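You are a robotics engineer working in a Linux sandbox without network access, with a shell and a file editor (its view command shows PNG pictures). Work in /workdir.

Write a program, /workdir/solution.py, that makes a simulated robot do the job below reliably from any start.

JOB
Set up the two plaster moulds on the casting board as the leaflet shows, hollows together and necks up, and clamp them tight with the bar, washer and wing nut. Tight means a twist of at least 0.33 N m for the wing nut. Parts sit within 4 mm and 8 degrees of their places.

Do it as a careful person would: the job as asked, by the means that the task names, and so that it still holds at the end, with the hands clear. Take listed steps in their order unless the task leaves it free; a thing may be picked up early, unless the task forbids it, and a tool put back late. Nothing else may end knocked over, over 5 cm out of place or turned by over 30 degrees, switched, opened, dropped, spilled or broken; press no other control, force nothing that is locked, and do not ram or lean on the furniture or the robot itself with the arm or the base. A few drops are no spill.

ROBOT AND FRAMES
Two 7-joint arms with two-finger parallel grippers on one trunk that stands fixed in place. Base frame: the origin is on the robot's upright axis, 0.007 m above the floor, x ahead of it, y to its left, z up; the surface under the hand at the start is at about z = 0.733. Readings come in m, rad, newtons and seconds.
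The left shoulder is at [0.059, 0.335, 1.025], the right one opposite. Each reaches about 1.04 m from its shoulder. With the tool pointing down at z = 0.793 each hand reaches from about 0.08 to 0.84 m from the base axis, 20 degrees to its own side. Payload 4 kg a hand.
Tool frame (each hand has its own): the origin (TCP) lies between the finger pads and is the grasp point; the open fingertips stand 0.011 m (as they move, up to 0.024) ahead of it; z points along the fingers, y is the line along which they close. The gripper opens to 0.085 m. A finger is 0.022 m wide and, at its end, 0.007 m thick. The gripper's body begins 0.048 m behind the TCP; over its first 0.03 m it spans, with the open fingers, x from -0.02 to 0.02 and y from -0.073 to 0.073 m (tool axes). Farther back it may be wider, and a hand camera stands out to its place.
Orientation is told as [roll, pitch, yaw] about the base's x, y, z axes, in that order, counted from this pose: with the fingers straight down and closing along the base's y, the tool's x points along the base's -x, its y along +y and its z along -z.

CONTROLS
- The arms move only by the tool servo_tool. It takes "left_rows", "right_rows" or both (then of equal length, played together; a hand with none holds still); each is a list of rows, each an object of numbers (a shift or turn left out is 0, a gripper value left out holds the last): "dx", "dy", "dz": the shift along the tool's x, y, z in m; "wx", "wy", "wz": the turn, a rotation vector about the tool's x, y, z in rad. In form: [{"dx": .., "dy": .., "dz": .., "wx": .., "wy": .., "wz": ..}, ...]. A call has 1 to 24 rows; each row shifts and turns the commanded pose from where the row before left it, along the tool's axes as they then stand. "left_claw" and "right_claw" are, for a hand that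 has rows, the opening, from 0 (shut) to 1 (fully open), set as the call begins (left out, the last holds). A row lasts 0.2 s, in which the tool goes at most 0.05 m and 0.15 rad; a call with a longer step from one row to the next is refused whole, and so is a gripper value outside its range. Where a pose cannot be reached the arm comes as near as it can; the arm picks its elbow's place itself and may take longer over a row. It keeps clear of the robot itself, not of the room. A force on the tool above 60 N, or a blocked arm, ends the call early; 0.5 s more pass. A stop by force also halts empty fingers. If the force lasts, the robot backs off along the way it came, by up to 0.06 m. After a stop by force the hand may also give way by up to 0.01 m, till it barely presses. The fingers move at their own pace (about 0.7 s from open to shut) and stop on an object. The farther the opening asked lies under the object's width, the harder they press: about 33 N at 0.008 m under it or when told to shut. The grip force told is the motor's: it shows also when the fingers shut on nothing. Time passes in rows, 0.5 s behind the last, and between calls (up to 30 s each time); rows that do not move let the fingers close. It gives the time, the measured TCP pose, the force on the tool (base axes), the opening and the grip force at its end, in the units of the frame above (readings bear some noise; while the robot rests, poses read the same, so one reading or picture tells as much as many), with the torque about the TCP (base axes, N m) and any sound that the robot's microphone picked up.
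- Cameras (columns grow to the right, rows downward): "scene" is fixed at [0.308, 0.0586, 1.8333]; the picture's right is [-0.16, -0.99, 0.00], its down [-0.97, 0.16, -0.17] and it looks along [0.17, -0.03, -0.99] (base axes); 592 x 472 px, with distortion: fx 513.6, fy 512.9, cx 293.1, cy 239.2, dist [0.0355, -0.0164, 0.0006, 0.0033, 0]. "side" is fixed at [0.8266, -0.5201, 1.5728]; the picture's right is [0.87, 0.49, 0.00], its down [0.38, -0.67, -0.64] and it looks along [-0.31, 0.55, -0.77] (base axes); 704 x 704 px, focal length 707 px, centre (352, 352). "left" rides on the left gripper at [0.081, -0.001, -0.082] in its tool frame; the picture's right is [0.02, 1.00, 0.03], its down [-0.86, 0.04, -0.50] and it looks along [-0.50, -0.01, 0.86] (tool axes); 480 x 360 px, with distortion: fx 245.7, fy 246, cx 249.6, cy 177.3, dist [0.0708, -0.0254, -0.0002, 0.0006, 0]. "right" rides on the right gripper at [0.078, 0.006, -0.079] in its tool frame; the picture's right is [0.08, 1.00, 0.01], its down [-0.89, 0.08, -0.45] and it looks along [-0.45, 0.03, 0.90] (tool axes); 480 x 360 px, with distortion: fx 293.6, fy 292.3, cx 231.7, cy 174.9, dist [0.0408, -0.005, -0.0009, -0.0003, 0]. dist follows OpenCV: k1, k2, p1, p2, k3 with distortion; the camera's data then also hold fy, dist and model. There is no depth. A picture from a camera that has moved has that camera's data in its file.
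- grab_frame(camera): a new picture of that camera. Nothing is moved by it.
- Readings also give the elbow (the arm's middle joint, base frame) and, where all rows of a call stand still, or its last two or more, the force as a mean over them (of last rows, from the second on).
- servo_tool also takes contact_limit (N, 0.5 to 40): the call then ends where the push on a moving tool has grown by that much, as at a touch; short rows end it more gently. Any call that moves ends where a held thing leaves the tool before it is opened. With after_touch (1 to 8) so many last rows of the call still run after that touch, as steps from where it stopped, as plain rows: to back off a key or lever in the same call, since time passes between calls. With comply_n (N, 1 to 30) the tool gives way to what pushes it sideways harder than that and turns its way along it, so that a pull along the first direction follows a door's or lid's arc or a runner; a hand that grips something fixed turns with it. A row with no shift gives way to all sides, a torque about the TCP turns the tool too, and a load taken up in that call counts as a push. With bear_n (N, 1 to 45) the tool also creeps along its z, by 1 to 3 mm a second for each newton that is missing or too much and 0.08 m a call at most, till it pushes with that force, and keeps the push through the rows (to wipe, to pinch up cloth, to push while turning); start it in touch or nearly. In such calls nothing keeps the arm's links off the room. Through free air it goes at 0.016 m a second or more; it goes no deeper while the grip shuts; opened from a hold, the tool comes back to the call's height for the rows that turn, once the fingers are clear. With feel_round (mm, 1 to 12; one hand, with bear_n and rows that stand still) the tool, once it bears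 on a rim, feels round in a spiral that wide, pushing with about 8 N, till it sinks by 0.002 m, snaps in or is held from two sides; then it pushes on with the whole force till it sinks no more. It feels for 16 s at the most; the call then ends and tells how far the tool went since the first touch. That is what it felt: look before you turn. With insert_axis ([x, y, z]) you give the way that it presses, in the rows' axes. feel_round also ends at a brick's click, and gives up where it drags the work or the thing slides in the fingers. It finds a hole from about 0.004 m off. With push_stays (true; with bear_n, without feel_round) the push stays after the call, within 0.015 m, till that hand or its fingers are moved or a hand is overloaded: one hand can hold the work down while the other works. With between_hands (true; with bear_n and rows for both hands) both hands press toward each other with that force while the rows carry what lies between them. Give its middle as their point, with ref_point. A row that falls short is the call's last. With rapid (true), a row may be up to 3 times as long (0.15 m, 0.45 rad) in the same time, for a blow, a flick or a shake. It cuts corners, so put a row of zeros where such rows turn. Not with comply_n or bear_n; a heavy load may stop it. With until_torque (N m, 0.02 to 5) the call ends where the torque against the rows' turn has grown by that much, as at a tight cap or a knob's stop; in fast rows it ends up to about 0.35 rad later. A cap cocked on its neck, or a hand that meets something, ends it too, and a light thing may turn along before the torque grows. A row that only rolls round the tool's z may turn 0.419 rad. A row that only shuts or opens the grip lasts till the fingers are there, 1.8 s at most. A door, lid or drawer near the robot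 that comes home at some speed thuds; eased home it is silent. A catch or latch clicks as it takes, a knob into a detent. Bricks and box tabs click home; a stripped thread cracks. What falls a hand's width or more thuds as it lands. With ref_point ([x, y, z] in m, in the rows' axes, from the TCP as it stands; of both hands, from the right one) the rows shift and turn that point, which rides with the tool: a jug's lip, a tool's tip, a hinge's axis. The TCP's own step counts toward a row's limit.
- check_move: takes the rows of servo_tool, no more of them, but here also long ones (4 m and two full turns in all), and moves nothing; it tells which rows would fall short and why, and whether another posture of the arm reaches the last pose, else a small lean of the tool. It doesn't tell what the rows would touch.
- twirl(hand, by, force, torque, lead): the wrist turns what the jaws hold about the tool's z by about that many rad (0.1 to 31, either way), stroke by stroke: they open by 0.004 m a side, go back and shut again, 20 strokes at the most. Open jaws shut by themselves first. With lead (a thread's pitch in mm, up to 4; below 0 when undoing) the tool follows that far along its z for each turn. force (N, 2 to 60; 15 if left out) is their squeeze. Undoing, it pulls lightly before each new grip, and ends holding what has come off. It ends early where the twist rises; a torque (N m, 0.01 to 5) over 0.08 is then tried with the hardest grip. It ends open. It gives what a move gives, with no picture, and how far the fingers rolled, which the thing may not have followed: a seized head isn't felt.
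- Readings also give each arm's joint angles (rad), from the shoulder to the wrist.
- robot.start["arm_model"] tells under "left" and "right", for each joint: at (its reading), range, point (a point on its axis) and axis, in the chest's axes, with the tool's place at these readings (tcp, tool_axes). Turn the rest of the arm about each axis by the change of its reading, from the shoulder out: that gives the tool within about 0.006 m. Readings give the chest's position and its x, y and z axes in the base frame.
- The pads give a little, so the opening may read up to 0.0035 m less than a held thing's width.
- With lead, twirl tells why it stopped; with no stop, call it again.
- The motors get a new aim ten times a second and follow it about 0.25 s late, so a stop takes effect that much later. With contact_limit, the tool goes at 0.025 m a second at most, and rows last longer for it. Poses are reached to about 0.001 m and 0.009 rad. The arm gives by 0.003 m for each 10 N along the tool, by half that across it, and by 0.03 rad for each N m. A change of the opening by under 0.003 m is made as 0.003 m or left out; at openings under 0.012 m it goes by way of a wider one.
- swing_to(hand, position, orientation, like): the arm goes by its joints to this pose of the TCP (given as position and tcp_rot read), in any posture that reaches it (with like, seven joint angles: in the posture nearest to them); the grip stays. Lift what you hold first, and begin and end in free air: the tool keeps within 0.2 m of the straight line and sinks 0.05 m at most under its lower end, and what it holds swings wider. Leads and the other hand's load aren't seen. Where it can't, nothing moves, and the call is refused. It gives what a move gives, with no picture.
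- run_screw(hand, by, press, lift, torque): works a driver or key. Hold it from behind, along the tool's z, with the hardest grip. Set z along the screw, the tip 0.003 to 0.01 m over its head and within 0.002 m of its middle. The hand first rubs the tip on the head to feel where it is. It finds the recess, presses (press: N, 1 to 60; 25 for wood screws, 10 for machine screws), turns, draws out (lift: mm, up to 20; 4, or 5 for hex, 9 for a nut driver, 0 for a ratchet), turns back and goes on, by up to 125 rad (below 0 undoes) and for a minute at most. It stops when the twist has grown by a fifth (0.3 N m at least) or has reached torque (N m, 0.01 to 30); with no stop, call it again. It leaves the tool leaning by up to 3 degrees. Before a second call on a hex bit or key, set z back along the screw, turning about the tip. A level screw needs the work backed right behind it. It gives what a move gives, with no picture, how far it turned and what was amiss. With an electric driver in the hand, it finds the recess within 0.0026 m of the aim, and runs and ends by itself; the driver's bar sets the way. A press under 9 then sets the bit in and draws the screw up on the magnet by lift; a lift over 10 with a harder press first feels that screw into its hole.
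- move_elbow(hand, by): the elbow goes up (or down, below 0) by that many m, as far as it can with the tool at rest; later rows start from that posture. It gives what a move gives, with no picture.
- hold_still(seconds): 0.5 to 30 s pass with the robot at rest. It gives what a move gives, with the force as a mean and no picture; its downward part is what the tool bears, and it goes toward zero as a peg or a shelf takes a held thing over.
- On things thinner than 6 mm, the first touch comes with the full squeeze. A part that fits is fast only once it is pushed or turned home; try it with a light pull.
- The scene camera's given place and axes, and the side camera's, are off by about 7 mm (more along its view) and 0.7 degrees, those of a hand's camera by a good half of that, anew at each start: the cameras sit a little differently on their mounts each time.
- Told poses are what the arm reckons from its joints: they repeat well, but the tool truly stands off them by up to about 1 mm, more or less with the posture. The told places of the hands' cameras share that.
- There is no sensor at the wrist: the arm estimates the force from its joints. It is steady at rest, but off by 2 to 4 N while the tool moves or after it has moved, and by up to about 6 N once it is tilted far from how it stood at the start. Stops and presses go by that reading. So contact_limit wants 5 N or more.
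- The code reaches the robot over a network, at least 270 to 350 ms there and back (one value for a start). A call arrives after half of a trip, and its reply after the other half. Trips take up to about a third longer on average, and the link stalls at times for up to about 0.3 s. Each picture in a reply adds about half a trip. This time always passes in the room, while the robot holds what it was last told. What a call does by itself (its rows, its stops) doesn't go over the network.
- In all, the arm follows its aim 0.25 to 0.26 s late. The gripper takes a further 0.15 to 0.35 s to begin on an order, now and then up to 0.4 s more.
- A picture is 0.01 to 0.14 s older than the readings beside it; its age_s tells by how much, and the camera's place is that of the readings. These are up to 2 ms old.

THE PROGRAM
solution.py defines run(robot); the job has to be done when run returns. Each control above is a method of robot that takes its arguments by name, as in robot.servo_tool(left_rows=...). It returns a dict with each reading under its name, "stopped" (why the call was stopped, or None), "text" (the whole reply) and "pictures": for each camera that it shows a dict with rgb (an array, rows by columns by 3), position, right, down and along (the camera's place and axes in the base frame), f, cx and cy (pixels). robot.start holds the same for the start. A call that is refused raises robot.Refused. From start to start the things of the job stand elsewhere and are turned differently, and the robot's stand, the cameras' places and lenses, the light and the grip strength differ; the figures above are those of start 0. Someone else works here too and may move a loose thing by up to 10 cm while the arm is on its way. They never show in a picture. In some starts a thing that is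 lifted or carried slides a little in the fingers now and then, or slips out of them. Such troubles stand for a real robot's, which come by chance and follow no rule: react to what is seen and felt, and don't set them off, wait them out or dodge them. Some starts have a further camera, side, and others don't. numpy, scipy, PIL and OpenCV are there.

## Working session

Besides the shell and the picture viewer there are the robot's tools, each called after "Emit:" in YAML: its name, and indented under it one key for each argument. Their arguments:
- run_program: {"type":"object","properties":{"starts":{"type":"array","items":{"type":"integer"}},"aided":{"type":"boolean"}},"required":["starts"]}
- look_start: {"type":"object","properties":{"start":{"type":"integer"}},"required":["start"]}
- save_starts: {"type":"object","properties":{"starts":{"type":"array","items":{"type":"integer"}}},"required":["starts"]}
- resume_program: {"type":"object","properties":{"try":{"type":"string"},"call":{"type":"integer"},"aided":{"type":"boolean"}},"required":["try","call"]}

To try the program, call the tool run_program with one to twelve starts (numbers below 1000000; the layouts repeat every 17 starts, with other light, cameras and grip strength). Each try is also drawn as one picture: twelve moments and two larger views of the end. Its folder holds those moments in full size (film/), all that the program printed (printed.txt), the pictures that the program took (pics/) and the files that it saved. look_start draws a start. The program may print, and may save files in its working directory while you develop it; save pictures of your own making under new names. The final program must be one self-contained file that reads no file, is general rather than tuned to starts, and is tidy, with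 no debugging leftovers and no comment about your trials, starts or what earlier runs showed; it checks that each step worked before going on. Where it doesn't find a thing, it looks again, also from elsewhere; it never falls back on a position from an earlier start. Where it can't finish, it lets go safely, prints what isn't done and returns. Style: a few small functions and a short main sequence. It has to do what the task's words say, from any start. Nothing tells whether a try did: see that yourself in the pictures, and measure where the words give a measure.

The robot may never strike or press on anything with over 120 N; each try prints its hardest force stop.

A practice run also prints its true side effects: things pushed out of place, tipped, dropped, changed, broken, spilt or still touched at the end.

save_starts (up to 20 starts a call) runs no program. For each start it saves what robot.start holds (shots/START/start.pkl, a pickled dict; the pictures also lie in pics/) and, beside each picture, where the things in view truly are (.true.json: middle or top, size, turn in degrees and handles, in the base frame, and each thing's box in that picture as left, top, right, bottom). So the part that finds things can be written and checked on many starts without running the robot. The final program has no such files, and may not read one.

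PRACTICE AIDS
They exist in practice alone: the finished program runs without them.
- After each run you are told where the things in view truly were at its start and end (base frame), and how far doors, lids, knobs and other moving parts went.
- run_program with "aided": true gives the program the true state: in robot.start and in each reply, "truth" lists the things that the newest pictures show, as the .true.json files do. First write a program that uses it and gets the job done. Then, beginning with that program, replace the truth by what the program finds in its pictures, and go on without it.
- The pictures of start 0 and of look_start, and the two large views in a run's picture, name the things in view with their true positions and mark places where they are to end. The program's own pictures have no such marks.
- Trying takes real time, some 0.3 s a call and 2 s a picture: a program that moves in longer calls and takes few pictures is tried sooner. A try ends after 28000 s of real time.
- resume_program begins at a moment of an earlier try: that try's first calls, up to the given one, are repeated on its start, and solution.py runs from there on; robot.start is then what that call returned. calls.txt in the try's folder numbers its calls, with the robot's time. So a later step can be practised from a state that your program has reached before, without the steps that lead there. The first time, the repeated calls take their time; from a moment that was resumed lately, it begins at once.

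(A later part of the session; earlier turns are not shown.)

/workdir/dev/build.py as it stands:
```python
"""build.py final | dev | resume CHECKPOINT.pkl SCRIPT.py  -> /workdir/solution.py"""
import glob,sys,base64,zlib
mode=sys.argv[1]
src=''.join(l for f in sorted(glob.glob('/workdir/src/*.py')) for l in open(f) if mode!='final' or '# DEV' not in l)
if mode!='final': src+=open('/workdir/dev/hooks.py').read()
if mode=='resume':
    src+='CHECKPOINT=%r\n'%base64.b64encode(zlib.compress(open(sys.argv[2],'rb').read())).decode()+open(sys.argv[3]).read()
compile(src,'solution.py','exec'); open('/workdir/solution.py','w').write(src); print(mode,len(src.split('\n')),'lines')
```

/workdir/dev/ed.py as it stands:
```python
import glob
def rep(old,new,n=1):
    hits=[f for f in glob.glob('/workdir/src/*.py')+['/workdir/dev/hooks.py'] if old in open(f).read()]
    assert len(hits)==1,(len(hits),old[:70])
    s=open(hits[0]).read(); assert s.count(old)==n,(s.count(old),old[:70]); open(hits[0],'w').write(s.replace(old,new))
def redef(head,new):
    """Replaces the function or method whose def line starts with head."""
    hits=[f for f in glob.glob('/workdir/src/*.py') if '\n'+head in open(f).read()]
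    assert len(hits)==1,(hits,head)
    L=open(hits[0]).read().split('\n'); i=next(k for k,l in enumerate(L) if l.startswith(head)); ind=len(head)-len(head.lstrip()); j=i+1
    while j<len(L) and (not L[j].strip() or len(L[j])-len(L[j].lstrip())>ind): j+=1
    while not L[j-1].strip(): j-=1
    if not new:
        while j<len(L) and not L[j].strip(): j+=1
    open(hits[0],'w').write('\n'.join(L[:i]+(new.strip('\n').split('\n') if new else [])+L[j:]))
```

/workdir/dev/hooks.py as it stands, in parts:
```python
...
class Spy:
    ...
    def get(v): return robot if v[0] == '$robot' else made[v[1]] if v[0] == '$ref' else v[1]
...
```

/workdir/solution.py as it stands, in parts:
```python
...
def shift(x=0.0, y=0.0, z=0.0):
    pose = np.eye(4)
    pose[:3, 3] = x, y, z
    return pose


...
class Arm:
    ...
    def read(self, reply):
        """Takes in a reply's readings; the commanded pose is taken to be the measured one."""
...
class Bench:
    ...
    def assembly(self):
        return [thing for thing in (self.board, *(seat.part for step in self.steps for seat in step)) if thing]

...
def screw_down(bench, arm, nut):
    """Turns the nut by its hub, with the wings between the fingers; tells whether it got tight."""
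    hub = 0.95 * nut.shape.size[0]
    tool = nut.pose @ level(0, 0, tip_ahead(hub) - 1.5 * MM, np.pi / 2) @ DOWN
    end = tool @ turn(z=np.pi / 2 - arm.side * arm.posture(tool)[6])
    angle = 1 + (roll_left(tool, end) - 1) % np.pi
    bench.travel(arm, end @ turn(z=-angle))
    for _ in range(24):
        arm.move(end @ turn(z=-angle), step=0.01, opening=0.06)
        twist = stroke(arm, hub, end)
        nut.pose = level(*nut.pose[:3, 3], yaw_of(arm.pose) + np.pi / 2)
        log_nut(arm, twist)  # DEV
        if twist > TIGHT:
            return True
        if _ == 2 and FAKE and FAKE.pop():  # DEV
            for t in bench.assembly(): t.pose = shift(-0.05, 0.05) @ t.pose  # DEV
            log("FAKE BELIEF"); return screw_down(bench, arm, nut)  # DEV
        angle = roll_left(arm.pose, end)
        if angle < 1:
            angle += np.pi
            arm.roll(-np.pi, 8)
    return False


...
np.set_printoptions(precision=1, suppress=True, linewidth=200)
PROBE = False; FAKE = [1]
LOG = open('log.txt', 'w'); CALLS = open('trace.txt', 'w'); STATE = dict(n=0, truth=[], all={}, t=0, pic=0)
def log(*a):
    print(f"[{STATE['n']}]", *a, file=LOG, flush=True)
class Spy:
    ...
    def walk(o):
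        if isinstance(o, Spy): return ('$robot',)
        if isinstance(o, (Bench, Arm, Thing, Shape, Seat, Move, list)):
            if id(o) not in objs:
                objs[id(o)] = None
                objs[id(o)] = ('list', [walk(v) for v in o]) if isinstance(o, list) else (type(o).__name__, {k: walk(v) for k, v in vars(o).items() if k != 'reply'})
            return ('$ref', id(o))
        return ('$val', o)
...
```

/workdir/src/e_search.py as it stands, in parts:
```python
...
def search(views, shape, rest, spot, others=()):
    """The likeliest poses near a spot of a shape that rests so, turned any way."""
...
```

```bash
cd /workdir && python3 dev/digest.py 031 40 | grep -v -E "REFUSED swing|FAKE" | cut -c1-160; python3 - <<'E'
exec(open('/workdir/dev/ed.py').read())
rep('''        if _ == 2 and FAKE and FAKE.pop():  # DEV
            for t in bench.assembly(): t.pose = shift(-0.05, 0.05) @ t.pose  # DEV
            log("FAKE BELIEF"); return screw_down(bench, arm, nut)  # DEV
''','')
rep('; FAKE = [1]','')
E
python3 dev/build.py final; python3 -m pyflakes solution.py 2>&1 | head; python3 - <<'E'
import ast,re
s=open('/workdir/solution.py').read(); t=ast.parse(s)
names=[n.name for n in ast.walk(t) if isinstance(n,(ast.FunctionDef,ast.ClassDef))]+[x.id for n in t.body if isinstance(n,ast.Assign) for g in n.targets for x in ast.walk(g) if isinstance(x,ast.Name)]
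print('unused',[n for n in names if len(re.findall(r'\b'+n+r'\b',s))<2])
print('long',[(n.name,n.end_lineno-n.lineno+1) for n in ast.walk(t) if isinstance(n,ast.FunctionDef) and n.end_lineno-n.lineno>22])
print(re.findall(r'.*(?:open\(|log\(|STATE|truth|print\().*',s))
E
```

```text
031_start163 moves 20 [602] END cpu 142 strokes 14 [0.01, 0.04, 0.73] sounds [] short 0
  [70]    held mould foot share 0.79 [ 0.1  0.   2.9  1.  -1.8 -1.3]
  [161]    held mould half share 0.37 [-0.2  0.6 -0.7  3.3  0.   2.9]
  [201]    held mould collar share 0.67 [ 1.   0.1 12.   0.5 -6.6  0.2]
  [255]    review wing nut 0.72 (0.70 0.62) moved 11.5 err [-2.3  0.5  0.9] yaw 54.8 tilt 98.5/115
  not picked: [253] MOVE wing nut left SIDE cost 0.15 from [ 279.5 -114.7  770.1] to [ 496.6 -174.   770.6] tilts [ 0. -0.] w 48 gap 9 cpu 
  [260]    review wing nut 0.91 (0.76 0.56) moved 10.2 err [0.5 0.5 0.3] yaw 0.4 tilt 115.0/115
  not picked: [255] MOVE wing nut right SIDE cost 0.51 from [ 276.7 -114.4  770.9] to [ 496.7 -174.3  771. ] tilts [1.5 1.5] w 47 gap 9 cpu
  [297] DROPPED
  not picked: [282] MOVE wing nut right SIDE cost 1.46 from [ 503.1 -171.7  772.6] to [ 500.8 -191.7  772.4] tilts [-40.  55.] w 48 gap 9 c
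  [355] DROPPED
  not picked: [341] MOVE wing nut right SIDE cost 1.46 from [ 501.  -177.3  772.5] to [ 498.  -189.2  775.1] tilts [-38.5  40.3] w 47 gap 9
  not picked: [379] MOVE wing nut right SIDE cost 1.59 from [ 498.6 -184.9  772.8] to [ 502.7 -186.9  772.2] tilts [-18.5  60.1] w 47 gap 9
  [396]    review wing nut 0.78 (0.26 0.22) moved 16.4 err [-0.5  0.6 -0.1] yaw -50.8 tilt 98.5/98
  not picked: [390] MOVE wing nut right SIDE cost 1.71 from [ 501.2 -185.1  772.7] to [ 483.8 -164.   775.1] tilts [-38.5  40.3] w 47 gap 9
  [424]    review wing nut 0.70 (0.64 0.37) moved 5.6 err [-0.4 -0.8  0.5] yaw -0.2 tilt 0.0/0
031_start166 moves 14 [500] END cpu 101 strokes 14 [0.04, 0.06, 0.67] sounds [] short 0
  [213]    review clamp bar 0.00 (0.00 0.10) moved 3.8 err [ 29.2 -37.   -0.5] yaw -0.1 tilt 0.0/0
  [234]   found clamp bar [350.2 224.7 736.2] 0.95/0.88 err [ 0.2 -0.3 -0.8] yaw 0.1 tilt 0.0/0
  not picked: [205] MOVE clamp bar left seat cost 0.00 from [381.6 185.4 755. ] to [534.4 137.3 882.2] tilts [0. 0.] w 39 gap 9 cpu 70
031_start167 moves 13 [459] END cpu 101 strokes 11 [0.1, 0.03, 0.81] sounds [] short 0
  [135]    held mould half share 0.39 [ 0.1  0.  -0.3 -0.3 -2.3  0.6]
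031_start168 moves 14 [493] END cpu 116 strokes 12 [0.01, 0.06, 0.82] sounds [('153', "heard: thud', 'stopped (left hand): the held ")] short 0
  [70]    held mould foot share 0.84 [-0.5 -0.2  3.2  0.2 42.3  0.9]
  [132]    held mould half share 0.72 [-0.4  0.   3.  -3.   3.8  0.1]
  [135]    held mould half share 0.36 [ 0.3 -0.2  0.4 -0.1 -2.5 -0.3]
  [153] DROPPED
  [174]   found mould half [434.7 -76.7 762.7] 0.76/0.60 err [-0.3  0.3 -0.3] yaw -0.1 tilt 90.0/90
  not picked: [140] MOVE mould half left seat cost 0.00 from [513.8 -26.9 809.2] to [344.5 -31.6 844.9] tilts [-0. -0.] w 54 gap 9 cpu 57
  [174] MOVE mould half left SIDE cost 1.76 from [411.8 -90.4 779.6] to [565.9  76.9 804.5] tilts [ 45. -45.] w 38 gap 9 cpu 73
  [194]   found mould half [558.8  63.2 777.8] 0.90/0.87 err [-0.2 -0.8 -0.2] yaw -0.0 tilt 0.0/0
031_start169 moves 16 [584] END cpu 139 strokes 15 [0.1, 0.2, 0.68] sounds [] short 0
  [41] DROPPED
  [63]   found mould foot [ 483.2 -102.3  744.9] 0.90/0.80 err [-0.8 -0.3 -1.1] yaw -0.0 tilt 0.0/0
  not picked: [31] MOVE mould foot left seat cost 0.00 from [482.1 -98.1 761.8] to [535.   22.5 783.4] tilts [-0.  0.] w 56 gap 9 cpu 37
  [74] DROPPED
  [96]   found mould foot [ 482.7 -105.3  744.8] 0.90/0.76 err [-0.3 -0.3 -1.2] yaw -0.1 tilt 0.0/0
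  not picked: [63] MOVE mould foot left seat cost 0.00 from [ 483.2 -102.3  761.9] to [535.   22.5 783.4] tilts [0. 0.] w 56 gap 9 cpu 48
  [156]    held mould half share 0.71 [ -0.3  -0.4   5.7   1.9 -14.6   0.7]
  [173] DROPPED
  [196]   found mould half [ 611.  -379.2  776.6] 0.80/0.84 err [-1.  -1.2 -0.4] yaw 0.3 tilt 0.0/0
  not picked: [161] MOVE mould half right seat cost 0.03 from [ 611.5 -375.9  809.1] to [539.1  41.8 846.5] tilts [-0. -0.] w 56 gap 9 cpu 
  [237]    held mould half share 0.74 [  0.7   0.3   7.4   0.5 -14.9  -2.1]
  [259]    held mould half share 0.39 [ 0.4 -0.2  5.1 -1.6 11.3  0.3]
  [319]    held clamp bar share 0.83 [ 0.1 -0.1  3.   0.4  1.9 -0.1]
031_start170 moves 12 [465] END cpu 107 strokes 15 [0.03, 0.08, 0.63] sounds [] short 0
  [69]    held mould foot share 0.79 [  1.2   0.2   7.5   0.6 -51.1  -1.7]
  [89]    held mould half share 0.72 [  0.8  -0.   13.5  -1.  -51.5   0.1]
  [132]    held mould half share 0.85 [-0.7  0.1  3.2  0.5  0.4 -0.5]
  [218]    held clamp bar share 0.77 [-0.1 -0.1  5.2  0.2 -6.1 -1.8]
  [248]    over seat 8.8 stopped in row 10
  [293]    over seat 2.0 stopped in row 7 
031_start171 moves 14 [501] END cpu 113 strokes 11 [0.06, -0.03, 0.64] sounds [('318', "heard: thud', 'stopped in row 6 (right hand):")] short 0
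  [45]    held mould foot share 0.76 [  0.6  -0.1   3.2  -0.3 -45.   -1.4]
  [62]    review mould foot 0.02 (0.02 0.08) moved 1.7 err [45.3 72.8  0.1] yaw -3.8 tilt 0.0/0
  [84]   found mould foot [ 697.3 -250.6  761.3] 0.91/0.90 err [-0.7  0.4  0.3] yaw -0.1 tilt 0.0/0
  not picked: [53] MOVE mould foot right seat cost 0.32 from [ 750.3 -175.2  780.1] to [551.   24.1 798.7] tilts [ 0. -0.] w 50 gap 9 cpu 3
  [203]    held mould collar share 0.74 [-0.9  0.3  8.1  2.1  0.3 -2.5]
  [318] DROPPED
031_start172 moves 13 [478] END cpu 93 strokes 14 [0.04, 0.27, 0.91] sounds [] short 0
  [247]    over seat 18.9 stopped in row 6
  [248]    over seat 18.4 stopped in row 6
  [249]    FELT -1.9 stopped in row 1 (left hand): it sank and bears again, or is held from two sides; the commanded pose is now the meas
  [279]    review wing nut 0.43 (0.43 0.53) moved 1.0 err [-0.5  0.6  0.1] yaw 0.1 tilt 115.0/115
final 1622 lines
python3.13: No module named pyflakes
unused ['run']
long [('fit', 25), ('best_move', 29), ('take_stock', 25), ('pick', 27)]
['        self.tone = cv2.GaussianBlur(np.log(self.rgb.astype(np.float32) + 30), (0, 0), 0.7)', '        print("Done: both moulds are set up and clamped tight.")', '        print(f"Not done, as {reason}. Still to do: {\', \'.join([*left, \'tightening\'] if bench.steps else [\'all\'])}.")']
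```

```bash
cd /workdir && python3 - <<'E'
import glob,re
for d in sorted(glob.glob('runs/02[5789]*')+glob.glob('runs/03*')):
    L=open(d+'/log.txt').read().split('\n'); T={int(l.split()[0]):l for l in open(d+'/trace.txt')}
    idx=[i for i,l in enumerate(L) if 'MOVE' in l or 'END' in l]
    for a,b in zip(idx,idx[1:]):
        if 'nut' not in L[a] or ' w 0 ' in L[a]: continue
        R=[l for l in L[a:b] if 'review' in l]
        if len(R)<3: continue
        n=int(R[2][1:R[2].index(']')]); g=[T[k] for k in range(n+1,n+6) if 'claw' in T.get(k,'')]
        res='DROP' if any('DROPPED' in l for l in L[a:b]) else 'held' if any('held' in l for l in L[a:b]) else 'MISS'
        if g and (R[0].endswith('/98') or res!='held'):
            dn=[int(l[1:l.index(']')])-n for l in L[a:b] if 'DROPPED' in l]
            print(d[5:],n,R[0].split('/')[-1],re.search(r'tilts.*gap \d',L[a]).group(0),re.search(r'F \[.*?\]',g[0]).group(0),re.search(r' o [\d.]+ g [\d.]+',g[0]).group(0),res,dn,'other drops',sum('DROPPED' in l for l in L)-len(dn),[l.split()[-1] for l in L[a:b] if 'found' in l])
E
```

```text
025_start128 276 115 tilts [1.5 1.5] w 46 gap 9 F [-0.1, 1.2, 2.5]  o 0.0644 g 0.1 MISS [] other drops 0 []
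027_start133 346 98 tilts [-38.5  40. ] w 48 gap 9 F [-1.2, 0.9, -1.8]  o 0.0851 g 0.1 MISS [] other drops 2 ['98.5/98']
027_start133 428 98 tilts [ 38.5 -40. ] w 48 gap 9 F [-0.8, -3.4, 1.3]  o 0.0477 g 70.1 held [] other drops 2 ['0.0/0']
027_start135 327 115 tilts [ 0. -0.] w 47 gap 9 F [-0.8, 2.6, 1.2]  o 0.0473 g 66.9 DROP [7] other drops 3 ['98.5/98']
027_start135 361 98 tilts [ 43.5 -35. ] w 47 gap 9 F [-1.6, 1.8, 0.6]  o 0.0467 g 64.6 DROP [7] other drops 3 ['115.0/115']
027_start135 436 98 tilts [ 43.5 -35. ] w 47 gap 9 F [-2.6, -0.5, -1.2]  o 0.0467 g 66.1 DROP [11] other drops 3 ['moved', '114.2/115']
027_start137 321 115 tilts [ 0. -0.] w 42 gap 9 F [3.5, -2.0, 1.4]  o 0.0601 g 0.1 MISS [] other drops 0 []
028_start144 310 0 tilts [-0. -0.] w 42 gap 9 F [0.1, 0.3, -0.6]  o 0.0851 g 0.0 MISS [] other drops 1 ['0.0/0']
028_start145 311 98 tilts [-18.5  60. ] w 46 gap 9 F [0.4, -0.8, -1.0]  o 0.0853 g 0.1 MISS [] other drops 0 ['98.5/98']
028_start145 366 98 tilts [ 33.5 -45. ] w 46 gap 9 F [-2.1, 1.1, -0.1]  o 0.0447 g 66.6 held [] other drops 0 ['0.0/0']
028_start152 262 115 tilts [ 0. -0.] w 47 gap 9 F [0.3, -1.7, -1.3]  o 0.0473 g 87.3 DROP [7] other drops 1 ['98.5/98']
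028_start152 296 98 tilts [ 43.5 -35. ] w 47 gap 9 F [0.7, -0.1, 2.1]  o 0.0469 g 84.3 DROP [7] other drops 1 ['98.5/98']
028_start152 357 98 tilts [ 33.5 -45. ] w 47 gap 9 F [-0.3, -0.8, 1.8]  o 0.0464 g 78.9 held [] other drops 2 ['0.0/0']
029_start156 403 0 tilts [-0.  0.] w 44 gap 9 F [-0.5, 0.3, 2.6]  o 0.0445 g 74.2 DROP [4] other drops 2 ['180.0/0']
029_start157 294 98 tilts [-38.5  40.3] w 43 gap 9 F [-0.3, -3.1, -1.2]  o 0.044 g 59.9 held [] other drops 0 ['0.0/0']
030_start159 346 98 tilts [ 38.5 -40.3] w 43 gap 9 F [-1.4, 0.8, 1.4]  o 0.0436 g 37.7 held [] other drops 0 ['moved', 'moved', 'moved', '0.0/0']
030_start160 316 98 tilts [ 43.5 -35.3] w 43 gap 9 F [0.1, 0.8, -2.1]  o 0.0433 g 40.4 held [] other drops 0 ['moved', '0.0/0']
030_start161 320 98 tilts [ 43.5 -35.3] w 42 gap 9 F [2.1, -0.4, 0.5]  o 0.042 g 61.2 held [] other drops 0 ['moved', '0.0/0']
030_start162 337 98 tilts [1.5 1.5] w 45 gap 9 F [-1.5, -0.8, 0.9]  o 0.0456 g 80.9 DROP [9] other drops 1 ['98.5/98']
030_start162 384 98 tilts [-1.5 -1.5] w 45 gap 9 F [-0.7, -0.9, 0.9]  o 0.0456 g 80.6 DROP [7] other drops 1 ['98.5/98']
030_start162 417 98 tilts [ 38.5 -40.3] w 45 gap 9 F [-1.9, -0.1, -3.1]  o 0.0456 g 81.4 held [] other drops 2 ['moved', 'moved', 'moved', '0.0/0']
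030_start164 336 98 tilts [-23.5  55.2] w 45 gap 9 F [-1.1, -2.0, 11.9]  o 0.032 g 5.6 MISS [] other drops 0 []
030_start165 402 98 tilts [ 38.5 -40.3] w 45 gap 9 F [-1.2, 0.8, 1.1]  o 0.046 g 82.0 DROP [7] other drops 2 ['0.0/0']
031_start163 328 98 tilts [1.5 1.5] w 47 gap 9 F [0.0, -0.4, -0.2]  o 0.0479 g 53.9 held [] other drops 2 ['98.5/98']
031_start163 385 98 tilts [-18.5  60.1] w 47 gap 9 F [2.8, 0.5, 6.7]  o 0.0357 g 0.1 MISS [] other drops 2 []
031_start163 404 98 tilts [ 38.5 -40.3] w 47 gap 9 F [-0.7, -0.3, 1.2]  o 0.0479 g 53.4 held [] other drops 2 ['0.0/0']
```

Emit:
run_program:
  starts: [173,174,175,176,177,178,179,180,181,182,183,184]

```text
start 173: the program ran to its end; ended at 1007 s after 410 calls; force stops 0; side effects: none; picture: runs/032_start173/film.png
truly, at the start (base frame, m): casting board middle [0.529, -0.079, 0.822], turned -91.0 degrees; mould foot middle [0.553, 0.176, 0.75], turned -4.0 degrees; mould collar middle [0.404, 0.391, 0.754], turned 165.0 degrees; mould half middle [0.695, -0.049, 0.778], turned 180.0 degrees; mould half middle [0.612, 0.284, 0.778], turned -49.0 degrees; mould foot middle [0.402, -0.341, 0.75], turned 93.0 degrees; mould collar middle [0.385, -0.172, 0.754], turned -35.0 degrees; mould half middle [0.426, 0.094, 0.778], turned -129.0 degrees; mould half middle [0.64, -0.186, 0.778], turned -129.0 degrees; clamp bar middle [0.355, 0.092, 0.744], turned -82.0 degrees; thrust washer middle [0.697, 0.05, 0.741], turned 40.0 degrees; wing nut middle [0.563, -0.369, 0.744], turned 153.0 degrees
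truly, at the end (base frame, m): casting board middle [0.529, -0.079, 0.822], turned -91.0 degrees; mould foot middle [0.527, -0.143, 0.769], turned -91.0 degrees; mould collar middle [0.53, -0.014, 0.863], turned 89.0 degrees; mould half middle [0.53, -0.033, 0.814], turned -91.0 degrees; mould half middle [0.527, -0.125, 0.813], turned 89.0 degrees; mould foot middle [0.531, -0.014, 0.769], turned 88.0 degrees; mould collar middle [0.527, -0.143, 0.862], turned -91.0 degrees; mould half middle [0.526, -0.162, 0.813], turned -91.0 degrees; mould half middle [0.531, 0.004, 0.814], turned 89.0 degrees; clamp bar middle [0.528, -0.078, 0.877], turned -92.0 degrees; thrust washer middle [0.528, -0.079, 0.889], turned 106.0 degrees; wing nut middle [0.529, -0.079, 0.904], turned -67.0 degrees
Done: both moulds are set up and clamped tight.

start 174: the program ran to its end; ended at 1078 s after 436 calls; force stops 0; side effects: none; picture: runs/032_start174/film.png
truly, at the start (base frame, m): casting board middle [0.511, -0.024, 0.817], turned -79.0 degrees; mould foot middle [0.399, 0.314, 0.745], turned 155.0 degrees; mould collar middle [0.533, 0.302, 0.749], turned -13.0 degrees; mould half middle [0.483, 0.217, 0.773], turned 37.0 degrees; mould half middle [0.685, -0.002, 0.773], turned -95.0 degrees; mould foot middle [0.502, -0.36, 0.745], turned -30.0 degrees; mould collar middle [0.402, -0.394, 0.749], turned 105.0 degrees; mould half middle [0.446, -0.246, 0.773], turned 12.0 degrees; mould half middle [0.556, -0.224, 0.773], turned 174.0 degrees; clamp bar middle [0.35, -0.028, 0.739], turned 85.0 degrees; thrust washer middle [0.458, 0.153, 0.736], turned 80.0 degrees; wing nut middle [0.641, 0.083, 0.739], turned 67.0 degrees; leaflet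 middle [0.849, -0.097, 0.865], turned -91.0 degrees
truly, at the end (base frame, m): casting board middle [0.511, -0.024, 0.817], turned -79.0 degrees; mould foot middle [0.524, -0.087, 0.764], turned 101.0 degrees; mould collar middle [0.524, -0.087, 0.857], turned -79.0 degrees; mould half middle [0.502, 0.02, 0.808], turned -79.0 degrees; mould half middle [0.528, -0.105, 0.809], turned -79.0 degrees; mould foot middle [0.499, 0.039, 0.764], turned -79.0 degrees; mould collar middle [0.498, 0.038, 0.857], turned 102.0 degrees; mould half middle [0.495, 0.056, 0.808], turned 102.0 degrees; mould half middle [0.52, -0.069, 0.809], turned 101.0 degrees; clamp bar middle [0.51, -0.024, 0.872], turned 102.0 degrees; thrust washer middle [0.511, -0.024, 0.883], turned -179.0 degrees; wing nut middle [0.511, -0.024, 0.899], turned 148.0 degrees
Done: both moulds are set up and clamped tight.

start 175: the program ran to its end; ended at 1220 s after 461 calls; force stops 0; side effects: none; picture: runs/032_start175/film.png
truly, at the start (base frame, m): casting board middle [0.483, 0.185, 0.819], turned -174.0 degrees; mould foot middle [0.328, 0.347, 0.749], turned 39.0 degrees; mould collar middle [0.569, 0.327, 0.753], turned -7.0 degrees; mould half middle [0.443, 0.06, 0.777], turned -154.0 degrees; mould half middle [0.299, 0.246, 0.777], turned -140.0 degrees; mould foot middle [0.459, -0.173, 0.749], turned -68.0 degrees; mould collar middle [0.495, -0.27, 0.753], turned -26.0 degrees; mould half middle [0.547, -0.142, 0.777], turned -144.0 degrees; mould half middle [0.604, 0.073, 0.777], turned -3.0 degrees; clamp bar middle [0.429, -0.061, 0.743], turned 163.0 degrees; thrust washer middle [0.484, 0.421, 0.741], turned -36.0 degrees; wing nut middle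 [0.504, 0.067, 0.743], turned -90.0 degrees; leaflet middle [0.792, 0.143, 0.87], turned -91.0 degrees
truly, at the end (base frame, m): casting board middle [0.483, 0.185, 0.819], turned -174.0 degrees; mould foot middle [0.545, 0.192, 0.768], turned 6.0 degrees; mould collar middle [0.422, 0.179, 0.858], turned -174.0 degrees; mould half middle [0.563, 0.194, 0.81], turned 6.0 degrees; mould half middle [0.405, 0.176, 0.811], turned -174.0 degrees; mould foot middle [0.422, 0.178, 0.768], turned -174.0 degrees; mould collar middle [0.545, 0.192, 0.857], turned 6.0 degrees; mould half middle [0.527, 0.19, 0.81], turned -174.0 degrees; mould half middle [0.44, 0.18, 0.811], turned 6.0 degrees; clamp bar middle [0.484, 0.186, 0.872], turned 6.0 degrees; thrust washer middle [0.483, 0.186, 0.883], turned -30.0 degrees; wing nut middle [0.483, 0.185, 0.898], turned 7.0 degrees; number twelve tile middle [0.41, -0.835, 0.764], turned -85.0 degrees; number five tile middle [0.411, -0.91, 0.768], turned -86.0 degrees; number thirteen tile middle [0.5, -0.864, 0.764], turned -89.0 degrees
Done: both moulds are set up and clamped tight.

start 176: the program ran to its end; ended at 1051 s after 410 calls; force stops 0; side effects: none; picture: runs/032_start176/film.png
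truly, at the start (base frame, m): casting board middle [0.556, -0.106, 0.824], turned -86.0 degrees; mould foot middle [0.379, 0.122, 0.752], turned 93.0 degrees; mould collar middle [0.665, 0.273, 0.756], turned 171.0 degrees; mould half middle [0.718, -0.011, 0.781], turned -67.0 degrees; mould half middle [0.594, 0.163, 0.781], turned -39.0 degrees; mould foot middle [0.722, -0.164, 0.752], turned 89.0 degrees; mould collar middle [0.356, -0.312, 0.756], turned -138.0 degrees; mould half middle [0.565, -0.452, 0.781], turned 172.0 degrees; mould half middle [0.436, -0.353, 0.781], turned 118.0 degrees; clamp bar middle [0.376, -0.074, 0.746], turned -109.0 degrees; thrust washer middle [0.456, 0.033, 0.744], turned -157.0 degrees; wing nut middle [0.45, -0.085, 0.746], turned -92.0 degrees; leaflet middle [0.879, -0.097, 0.872], turned -99.0 degrees
truly, at the end (base frame, m): casting board middle [0.556, -0.106, 0.824], turned -86.0 degrees; mould foot middle [0.56, -0.17, 0.771], turned 93.0 degrees; mould collar middle [0.553, -0.042, 0.865], turned 94.0 degrees; mould half middle [0.554, -0.06, 0.816], turned -86.0 degrees; mould half middle [0.552, -0.024, 0.816], turned 94.0 degrees; mould foot middle [0.553, -0.042, 0.771], turned -86.0 degrees; mould collar middle [0.561, -0.17, 0.864], turned 93.0 degrees; mould half middle [0.56, -0.152, 0.816], turned 93.0 degrees; mould half middle [0.562, -0.189, 0.816], turned -87.0 degrees; clamp bar middle [0.556, -0.107, 0.88], turned -87.0 degrees; thrust washer middle [0.556, -0.107, 0.891], turned -63.0 degrees; wing nut middle [0.556, -0.106, 0.906], turned -57.0 degrees
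Done: both moulds are set up and clamped tight.

start 177: the program ran to its end; ended at 968 s after 387 calls; force stops 0; side effects: none; picture: runs/032_start177/film.png
truly, at the start (base frame, m): casting board middle [0.543, 0.052, 0.822], turned -109.0 degrees; mould foot middle [0.729, -0.258, 0.751], turned 171.0 degrees; mould collar middle [0.355, -0.163, 0.755], turned 100.0 degrees; mould half middle [0.661, -0.065, 0.779], turned -157.0 degrees; mould half middle [0.377, 0.296, 0.779], turned -52.0 degrees; mould foot middle [0.659, 0.363, 0.751], turned 32.0 degrees; mould collar middle [0.48, 0.352, 0.755], turned 160.0 degrees; mould half middle [0.46, -0.107, 0.779], turned -43.0 degrees; mould half middle [0.544, -0.182, 0.779], turned 91.0 degrees; clamp bar middle [0.397, 0.021, 0.745], turned -95.0 degrees; thrust washer middle [0.693, 0.292, 0.742], turned 0.0 degrees; wing nut middle [0.412, 0.172, 0.745], turned -93.0 degrees; leaflet middle [0.858, 0.061, 0.871], turned -101.0 degrees
truly, at the end (base frame, m): casting board middle [0.544, 0.052, 0.822], turned -109.0 degrees; mould foot middle [0.524, -0.009, 0.77], turned 71.0 degrees; mould collar middle [0.524, -0.009, 0.862], turned 71.0 degrees; mould half middle [0.518, -0.026, 0.813], turned -109.0 degrees; mould half middle [0.53, 0.008, 0.813], turned 71.0 degrees; mould foot middle [0.564, 0.112, 0.77], turned -109.0 degrees; mould collar middle [0.565, 0.112, 0.862], turned 71.0 degrees; mould half middle [0.571, 0.129, 0.814], turned 71.0 degrees; mould half middle [0.559, 0.095, 0.814], turned -109.0 degrees; clamp bar middle [0.544, 0.051, 0.877], turned -108.0 degrees; thrust washer middle [0.544, 0.052, 0.887], turned 71.0 degrees; wing nut middle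 [0.544, 0.052, 0.903], turned 108.0 degrees; number twelve tile middle [0.365, -0.865, 0.767], turned -93.0 degrees
Done: both moulds are set up and clamped tight.

start 178: the program ran to its end; ended at 951 s after 381 calls; force stops 0; side effects: none; picture: runs/032_start178/film.png
truly, at the start (base frame, m): casting board middle [0.543, 0.103, 0.828], turned -104.0 degrees; mould foot middle [0.607, 0.263, 0.758], turned -32.0 degrees; mould collar middle [0.649, -0.112, 0.762], turned 172.0 degrees; mould half middle [0.691, 0.239, 0.786], turned -149.0 degrees; mould half middle [0.502, 0.391, 0.786], turned -159.0 degrees; mould foot middle [0.673, -0.279, 0.758], turned 138.0 degrees; mould collar middle [0.469, 0.275, 0.762], turned -126.0 degrees; mould half middle [0.716, 0.14, 0.786], turned 3.0 degrees; mould half middle [0.525, -0.093, 0.786], turned -63.0 degrees; clamp bar middle [0.427, -0.047, 0.753], turned -66.0 degrees; thrust washer middle [0.397, 0.164, 0.75], turned -3.0 degrees; wing nut middle [0.527, -0.242, 0.752], turned -19.0 degrees; leaflet middle [0.892, 0.12, 0.879], turned -89.0 degrees
truly, at the end (base frame, m): casting board middle [0.543, 0.102, 0.828], turned -105.0 degrees; mould foot middle [0.559, 0.162, 0.777], turned -105.0 degrees; mould collar middle [0.559, 0.162, 0.866], turned -105.0 degrees; mould half middle [0.524, 0.025, 0.819], turned -105.0 degrees; mould half middle [0.564, 0.179, 0.819], turned 75.0 degrees; mould foot middle [0.528, 0.042, 0.777], turned -105.0 degrees; mould collar middle [0.528, 0.042, 0.866], turned -105.0 degrees; mould half middle [0.555, 0.144, 0.819], turned -105.0 degrees; mould half middle [0.533, 0.059, 0.819], turned 75.0 degrees; clamp bar middle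 [0.543, 0.101, 0.881], turned -104.0 degrees; thrust washer middle [0.543, 0.102, 0.891], turned 74.0 degrees; wing nut middle [0.543, 0.102, 0.907], turned 113.0 degrees
Done: both moulds are set up and clamped tight.

start 179: the program ran to its end; ended at 1189 s after 445 calls; force stops 0; side effects: none; picture: runs/032_start179/film.png
truly, at the start (base frame, m): casting board middle [0.481, 0.02, 0.833], turned -120.0 degrees; mould foot middle [0.409, -0.252, 0.757], turned -97.0 degrees; mould collar middle [0.625, 0.23, 0.762], turned -2.0 degrees; mould half middle [0.521, 0.251, 0.787], turned -77.0 degrees; mould half middle [0.559, 0.406, 0.787], turned 147.0 degrees; mould foot middle [0.643, 0.007, 0.757], turned 25.0 degrees; mould collar middle [0.329, 0.27, 0.762], turned 92.0 degrees; mould half middle [0.646, -0.231, 0.787], turned -43.0 degrees; mould half middle [0.547, -0.174, 0.787], turned -134.0 degrees; clamp bar middle [0.311, -0.08, 0.751], turned -98.0 degrees; thrust washer middle [0.296, 0.137, 0.749], turned -129.0 degrees; wing nut middle [0.641, 0.108, 0.751], turned 125.0 degrees; leaflet middle [0.814, 0.026, 0.877], turned -89.0 degrees
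truly, at the end (base frame, m): casting board middle [0.471, -0.041, 0.833], turned -120.0 degrees; mould foot middle [0.505, 0.017, 0.777], turned -120.0 degrees; mould collar middle [0.505, 0.016, 0.874], turned 60.0 degrees; mould half middle [0.515, 0.032, 0.824], turned 60.0 degrees; mould half middle [0.496, -0.001, 0.824], turned -120.0 degrees; mould foot middle [0.438, -0.099, 0.777], turned 60.0 degrees; mould collar middle [0.438, -0.098, 0.874], turned 60.0 degrees; mould half middle [0.448, -0.082, 0.823], turned 60.0 degrees; mould half middle [0.428, -0.115, 0.823], turned -120.0 degrees; clamp bar middle [0.472, -0.041, 0.89], turned -120.0 degrees; thrust washer middle [0.471, -0.042, 0.901], turned -69.0 degrees; wing nut middle [0.471, -0.041, 0.918], turned 17.0 degrees
Done: both moulds are set up and clamped tight.

start 180: the program ran to its end; ended at 1038 s after 410 calls; force stops 0; side effects: none; picture: runs/032_start180/film.png
truly, at the start (base frame, m): casting board middle [0.495, 0.075, 0.841], turned -86.0 degrees; mould foot middle [0.631, 0.392, 0.762], turned 105.0 degrees; mould collar middle [0.376, -0.014, 0.766], turned 65.0 degrees; mould half middle [0.623, 0.029, 0.793], turned -75.0 degrees; mould half middle [0.578, 0.283, 0.793], turned 84.0 degrees; mould foot middle [0.643, -0.183, 0.762], turned -109.0 degrees; mould collar middle [0.411, 0.285, 0.766], turned -66.0 degrees; mould half middle [0.369, -0.159, 0.793], turned -176.0 degrees; mould half middle [0.462, -0.268, 0.793], turned 54.0 degrees; clamp bar middle [0.303, 0.095, 0.755], turned -98.0 degrees; thrust washer middle [0.623, -0.042, 0.752], turned -177.0 degrees; wing nut middle [0.285, -0.114, 0.755], turned -81.0 degrees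; leaflet middle [0.809, 0.155, 0.88], turned -85.0 degrees
truly, at the end (base frame, m): casting board middle [0.495, 0.075, 0.841], turned -86.0 degrees; mould foot middle [0.491, 0.145, 0.783], turned 94.0 degrees; mould collar middle [0.492, 0.144, 0.885], turned 94.0 degrees; mould half middle [0.499, 0.026, 0.832], turned 94.0 degrees; mould half middle [0.493, 0.125, 0.832], turned -86.0 degrees; mould foot middle [0.501, 0.006, 0.783], turned -86.0 degrees; mould collar middle [0.5, 0.006, 0.885], turned -87.0 degrees; mould half middle [0.49, 0.165, 0.832], turned 94.0 degrees; mould half middle [0.502, -0.014, 0.832], turned -86.0 degrees; clamp bar middle [0.496, 0.074, 0.902], turned -86.0 degrees; thrust washer middle [0.495, 0.075, 0.914], turned -84.0 degrees; wing nut middle [0.495, 0.075, 0.931], turned -22.0 degrees
Done: both moulds are set up and clamped tight.

start 181: the program ran to its end; ended at 1224 s after 484 calls; force stops 0; side effects: none; picture: runs/032_start181/film.png
truly, at the start (base frame, m): casting board middle [0.477, -0.018, 0.833], turned -81.0 degrees; mould foot middle [0.605, 0.084, 0.757], turned 56.0 degrees; mould collar middle [0.352, 0.242, 0.762], turned -52.0 degrees; mould half middle [0.46, 0.386, 0.787], turned 34.0 degrees; mould half middle [0.493, 0.264, 0.787], turned 78.0 degrees; mould foot middle [0.276, -0.343, 0.757], turned -110.0 degrees; mould collar middle [0.45, -0.364, 0.762], turned 57.0 degrees; mould half middle [0.432, -0.22, 0.787], turned -75.0 degrees; mould half middle [0.58, -0.323, 0.787], turned -68.0 degrees; clamp bar middle [0.333, -0.064, 0.751], turned 89.0 degrees; thrust washer middle [0.428, 0.157, 0.749], turned 89.0 degrees; wing nut middle [0.264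, 0.031, 0.751], turned -86.0 degrees; leaflet middle [0.784, 0.012, 0.877], turned -91.0 degrees
truly, at the end (base frame, m): casting board middle [0.478, -0.017, 0.833], turned -81.0 degrees; mould foot middle [0.488, -0.083, 0.778], turned 98.0 degrees; mould collar middle [0.488, -0.083, 0.876], turned -82.0 degrees; mould half middle [0.485, -0.064, 0.824], turned 98.0 degrees; mould half middle [0.465, 0.069, 0.824], turned 99.0 degrees; mould foot middle [0.468, 0.049, 0.777], turned -81.0 degrees; mould collar middle [0.467, 0.049, 0.875], turned 99.0 degrees; mould half middle [0.491, -0.103, 0.824], turned -82.0 degrees; mould half middle [0.47, 0.031, 0.824], turned -81.0 degrees; clamp bar middle [0.478, -0.018, 0.891], turned 99.0 degrees; thrust washer middle [0.477, -0.017, 0.903], turned -149.0 degrees; wing nut middle [0.478, -0.017, 0.919], turned -74.0 degrees
Done: both moulds are set up and clamped tight.

start 182: the program ran to its end; ended at 1018 s after 398 calls; force stops 0; side effects: none; picture: runs/032_start182/film.png
truly, at the start (base frame, m): casting board middle [0.576, 0.069, 0.837], turned -89.0 degrees; mould foot middle [0.48, -0.153, 0.761], turned 108.0 degrees; mould collar middle [0.528, 0.483, 0.766], turned 120.0 degrees; mould half middle [0.708, 0.199, 0.791], turned 98.0 degrees; mould half middle [0.533, 0.299, 0.791], turned 62.0 degrees; mould foot middle [0.428, -0.298, 0.761], turned -75.0 degrees; mould collar middle [0.407, 0.366, 0.766], turned 43.0 degrees; mould half middle [0.656, -0.302, 0.791], turned -31.0 degrees; mould half middle [0.658, -0.197, 0.791], turned 90.0 degrees; clamp bar middle [0.388, -0.027, 0.755], turned -89.0 degrees; thrust washer middle [0.372, 0.17, 0.752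], turned 21.0 degrees; wing nut middle [0.556, -0.134, 0.755], turned -81.0 degrees
truly, at the end (base frame, m): casting board middle [0.577, 0.068, 0.837], turned -90.0 degrees; mould foot middle [0.577, 0.135, 0.781], turned 90.0 degrees; mould collar middle [0.578, 0.0, 0.879], turned 91.0 degrees; mould half middle [0.576, 0.154, 0.828], turned 90.0 degrees; mould half middle [0.577, 0.115, 0.828], turned -90.0 degrees; mould foot middle [0.577, 0.001, 0.781], turned -90.0 degrees; mould collar middle [0.576, 0.134, 0.88], turned 90.0 degrees; mould half middle [0.578, 0.02, 0.828], turned 90.0 degrees; mould half middle [0.578, -0.018, 0.828], turned -90.0 degrees; clamp bar middle [0.576, 0.068, 0.895], turned -89.0 degrees; thrust washer middle [0.576, 0.068, 0.907], turned 112.0 degrees; wing nut middle [0.577, 0.068, 0.924], turned 127.0 degrees
Done: both moulds are set up and clamped tight.

start 183: the program ran to its end; ended at 1064 s after 439 calls; force stops 0; side effects: none; picture: runs/032_start183/film.png
truly, at the start (base frame, m): casting board middle [0.534, 0.138, 0.811], turned -83.0 degrees; mould foot middle [0.441, 0.347, 0.742], turned -114.0 degrees; mould collar middle [0.664, 0.194, 0.746], turned 2.0 degrees; mould half middle [0.323, 0.322, 0.77], turned 54.0 degrees; mould half middle [0.453, 0.489, 0.77], turned -106.0 degrees; mould foot middle [0.703, -0.234, 0.742], turned -82.0 degrees; mould collar middle [0.571, -0.205, 0.746], turned -89.0 degrees; mould half middle [0.657, 0.1, 0.77], turned -72.0 degrees; mould half middle [0.43, -0.128, 0.77], turned 97.0 degrees; clamp bar middle [0.382, 0.185, 0.737], turned 137.0 degrees; thrust washer middle [0.504, 0.308, 0.734], turned 86.0 degrees; wing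 nut middle [0.41, 0.02, 0.737], turned 99.0 degrees; leaflet middle [0.859, 0.064, 0.863], turned -81.0 degrees
truly, at the end (base frame, m): casting board middle [0.535, 0.138, 0.811], turned -83.0 degrees; mould foot middle [0.528, 0.199, 0.761], turned -83.0 degrees; mould collar middle [0.528, 0.198, 0.849], turned 97.0 degrees; mould half middle [0.544, 0.059, 0.803], turned -83.0 degrees; mould half middle [0.54, 0.094, 0.803], turned 96.0 degrees; mould foot middle [0.542, 0.077, 0.761], turned 97.0 degrees; mould collar middle [0.542, 0.076, 0.85], turned -83.0 degrees; mould half middle [0.53, 0.181, 0.803], turned -83.0 degrees; mould half middle [0.525, 0.216, 0.803], turned 97.0 degrees; clamp bar middle [0.534, 0.138, 0.864], turned 98.0 degrees; thrust washer middle [0.534, 0.137, 0.874], turned -177.0 degrees; wing nut middle [0.535, 0.138, 0.889], turned -66.0 degrees
Done: both moulds are set up and clamped tight.

start 184: the program ran to its end; ended at 1127 s after 443 calls; force stops 0; side effects: none; picture: runs/032_start184/film.png
truly, at the start (base frame, m): casting board middle [0.596, 0.059, 0.837], turned 104.0 degrees; mould foot middle [0.447, 0.191, 0.758], turned -144.0 degrees; mould collar middle [0.39, -0.202, 0.762], turned -70.0 degrees; mould half middle [0.734, 0.09, 0.789], turned -4.0 degrees; mould half middle [0.536, 0.307, 0.789], turned -92.0 degrees; mould foot middle [0.727, 0.285, 0.758], turned 168.0 degrees; mould collar middle [0.435, -0.426, 0.762], turned -152.0 degrees; mould half middle [0.518, -0.251, 0.789], turned -9.0 degrees; mould half middle [0.641, -0.306, 0.789], turned -164.0 degrees; clamp bar middle [0.392, 0.015, 0.751], turned -88.0 degrees; thrust washer middle [0.615, -0.112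, 0.749], turned 166.0 degrees; wing nut middle [0.716, -0.192, 0.751], turned 171.0 degrees
truly, at the end (base frame, m): casting board middle [0.597, 0.059, 0.837], turned 104.0 degrees; mould foot middle [0.581, 0.127, 0.779], turned -76.0 degrees; mould collar middle [0.581, 0.126, 0.881], turned -76.0 degrees; mould half middle [0.618, -0.029, 0.827], turned -77.0 degrees; mould half middle [0.576, 0.146, 0.827], turned 104.0 degrees; mould foot middle [0.614, -0.009, 0.779], turned 103.0 degrees; mould collar middle [0.614, -0.01, 0.88], turned -77.0 degrees; mould half middle [0.609, 0.01, 0.827], turned 103.0 degrees; mould half middle [0.585, 0.107, 0.827], turned -77.0 degrees; clamp bar middle [0.597, 0.058, 0.897], turned -76.0 degrees; thrust washer middle [0.596, 0.059, 0.909], turned 65.0 degrees; wing nut middle [0.597, 0.059, 0.926], turned 46.0 degrees
Done: both moulds are set up and clamped tight.
```

```bash
cd /workdir && ls runs | tail -15 && ls runs/032_start173 && ls runs/032_start173/film && cat dev/mont.py && wc -l solution.py
```

```text
031_start170
031_start171
031_start172
032_start173
032_start174
032_start175
032_start176
032_start177
032_start178
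032_start179
032_start180
032_start181
032_start182
032_start183
032_start184
calls.txt
film
film.png
pics
printed.txt
solution.py
00_0s.png
01_37s.png
02_71s.png
03_145s.png
04_184s.png
05_244s.png
06_309s.png
07_391s.png
08_484s.png
09_681s.png
10_851s.png
11_1007s.png
import sys,cv2,numpy as np
def mont(ims,out,cols=3,scale=1):
    ims=[cv2.resize(i,None,fx=scale,fy=scale,interpolation=cv2.INTER_CUBIC if scale>1 else cv2.INTER_AREA) for i in ims]
    h=max(i.shape[0] for i in ims); w=max(i.shape[1] for i in ims)
    rows=(len(ims)+cols-1)//cols
    W=np.zeros((rows*h,cols*w,3),np.uint8)
    for k,i in enumerate(ims): W[k//cols*h:k//cols*h+i.shape[0],k%cols*w:k%cols*w+i.shape[1]]=i
    cv2.imwrite(out,W)
if __name__=='__main__':
    mont([cv2.imread(f) for f in sys.argv[4:]],sys.argv[1],int(sys.argv[2]),float(sys.argv[3]))
1621 solution.py
```

```bash
cd /workdir && for s in $(seq 173 184); do echo "=== $s"; cat runs/032_start$s/printed.txt | head -20; wc -l runs/032_start$s/calls.txt; done; head -c 1500 runs/032_start173/calls.txt
```

```text
=== 173
Done: both moulds are set up and clamped tight.
410 runs/032_start173/calls.txt
=== 174
Done: both moulds are set up and clamped tight.
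435 runs/032_start174/calls.txt
=== 175
Done: both moulds are set up and clamped tight.
460 runs/032_start175/calls.txt
=== 176
Done: both moulds are set up and clamped tight.
409 runs/032_start176/calls.txt
=== 177
Done: both moulds are set up and clamped tight.
386 runs/032_start177/calls.txt
=== 178
Done: both moulds are set up and clamped tight.
381 runs/032_start178/calls.txt
=== 179
Done: both moulds are set up and clamped tight.
445 runs/032_start179/calls.txt
=== 180
Done: both moulds are set up and clamped tight.
410 runs/032_start180/calls.txt
=== 181
Done: both moulds are set up and clamped tight.
484 runs/032_start181/calls.txt
=== 182
Done: both moulds are set up and clamped tight.
398 runs/032_start182/calls.txt
=== 183
Done: both moulds are set up and clamped tight.
439 runs/032_start183/calls.txt
=== 184
Done: both moulds are set up and clamped tight.
442 runs/032_start184/calls.txt
1 10.3 s swing_to
2 11.5 s servo_tool
3 22.9 s swing_to
4 23.2 s grab_frame
5 27.4 s swing_to
6 27.7 s grab_frame
7 30.2 s swing_to
8 30.5 s grab_frame
9 33.2 s swing_to
10 33.5 s grab_frame
11 36.8 s swing_to
12 38.8 s swing_to
13 39.1 s grab_frame
14 43.2 s swing_to
15 43.5 s grab_frame
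16 46.0 s swing_to
17 46.4 s grab_frame
18 49.1 s swing_to
19 49.4 s grab_frame
20 63.0 s swing_to
21 63.3 s grab_frame
22 70.7 s swing_to
23 71.0 s grab_frame
24 78.4 s swing_to
25 78.8 s grab_frame
26 84.0 s swing_to
27 93.2 s swing_to
28 93.6 s grab_frame
29 100.8 s swing_to
30 101.1 s grab_frame
31 108.4 s swing_to
32 108.7 s grab_frame
33 145.3 s swing_to
34 145.6 s grab_frame
35 147.9 s servo_tool
36 148.3 s grab_frame
37 153.4 s servo_tool
38 153.7 s grab_frame
39 155.8 s servo_tool
40 157.4 s servo_tool
41 158.8 s servo_tool
42 160.8 s servo_tool
43 164.7 s swing_to
44 165.0 s grab_frame
45 166.9 s servo_tool
46 174.4 s servo_tool
47 174.7 s grab_frame
48 176.2 s servo_tool
49 178.2 s servo_tool
50 180.0 s servo_tool
51 181.9 s servo_tool
52 182.2 s grab_frame
53 183.8 s servo_tool
54 185.3 s servo_tool
55 190.7 s swing_to
56 198.6 s swing_to
57 198.9 s grab_frame
58 201.6 s servo_tool
59 201.9 s grab_frame
60 207.1 s servo_tool
61 207.4 s grab_frame
62 209.1 s servo_tool
63 210.7 s servo_tool
64 212.2 s servo_tool
65 214.2 s servo_tool
66 217.6 s swing_to
67 217.9 s grab_frame
68 219.8 s servo_tool
69 227.3 s servo_tool
70 227.7 s grab_frame
71 229.1 s servo_tool
72 231.1 s servo_to
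```

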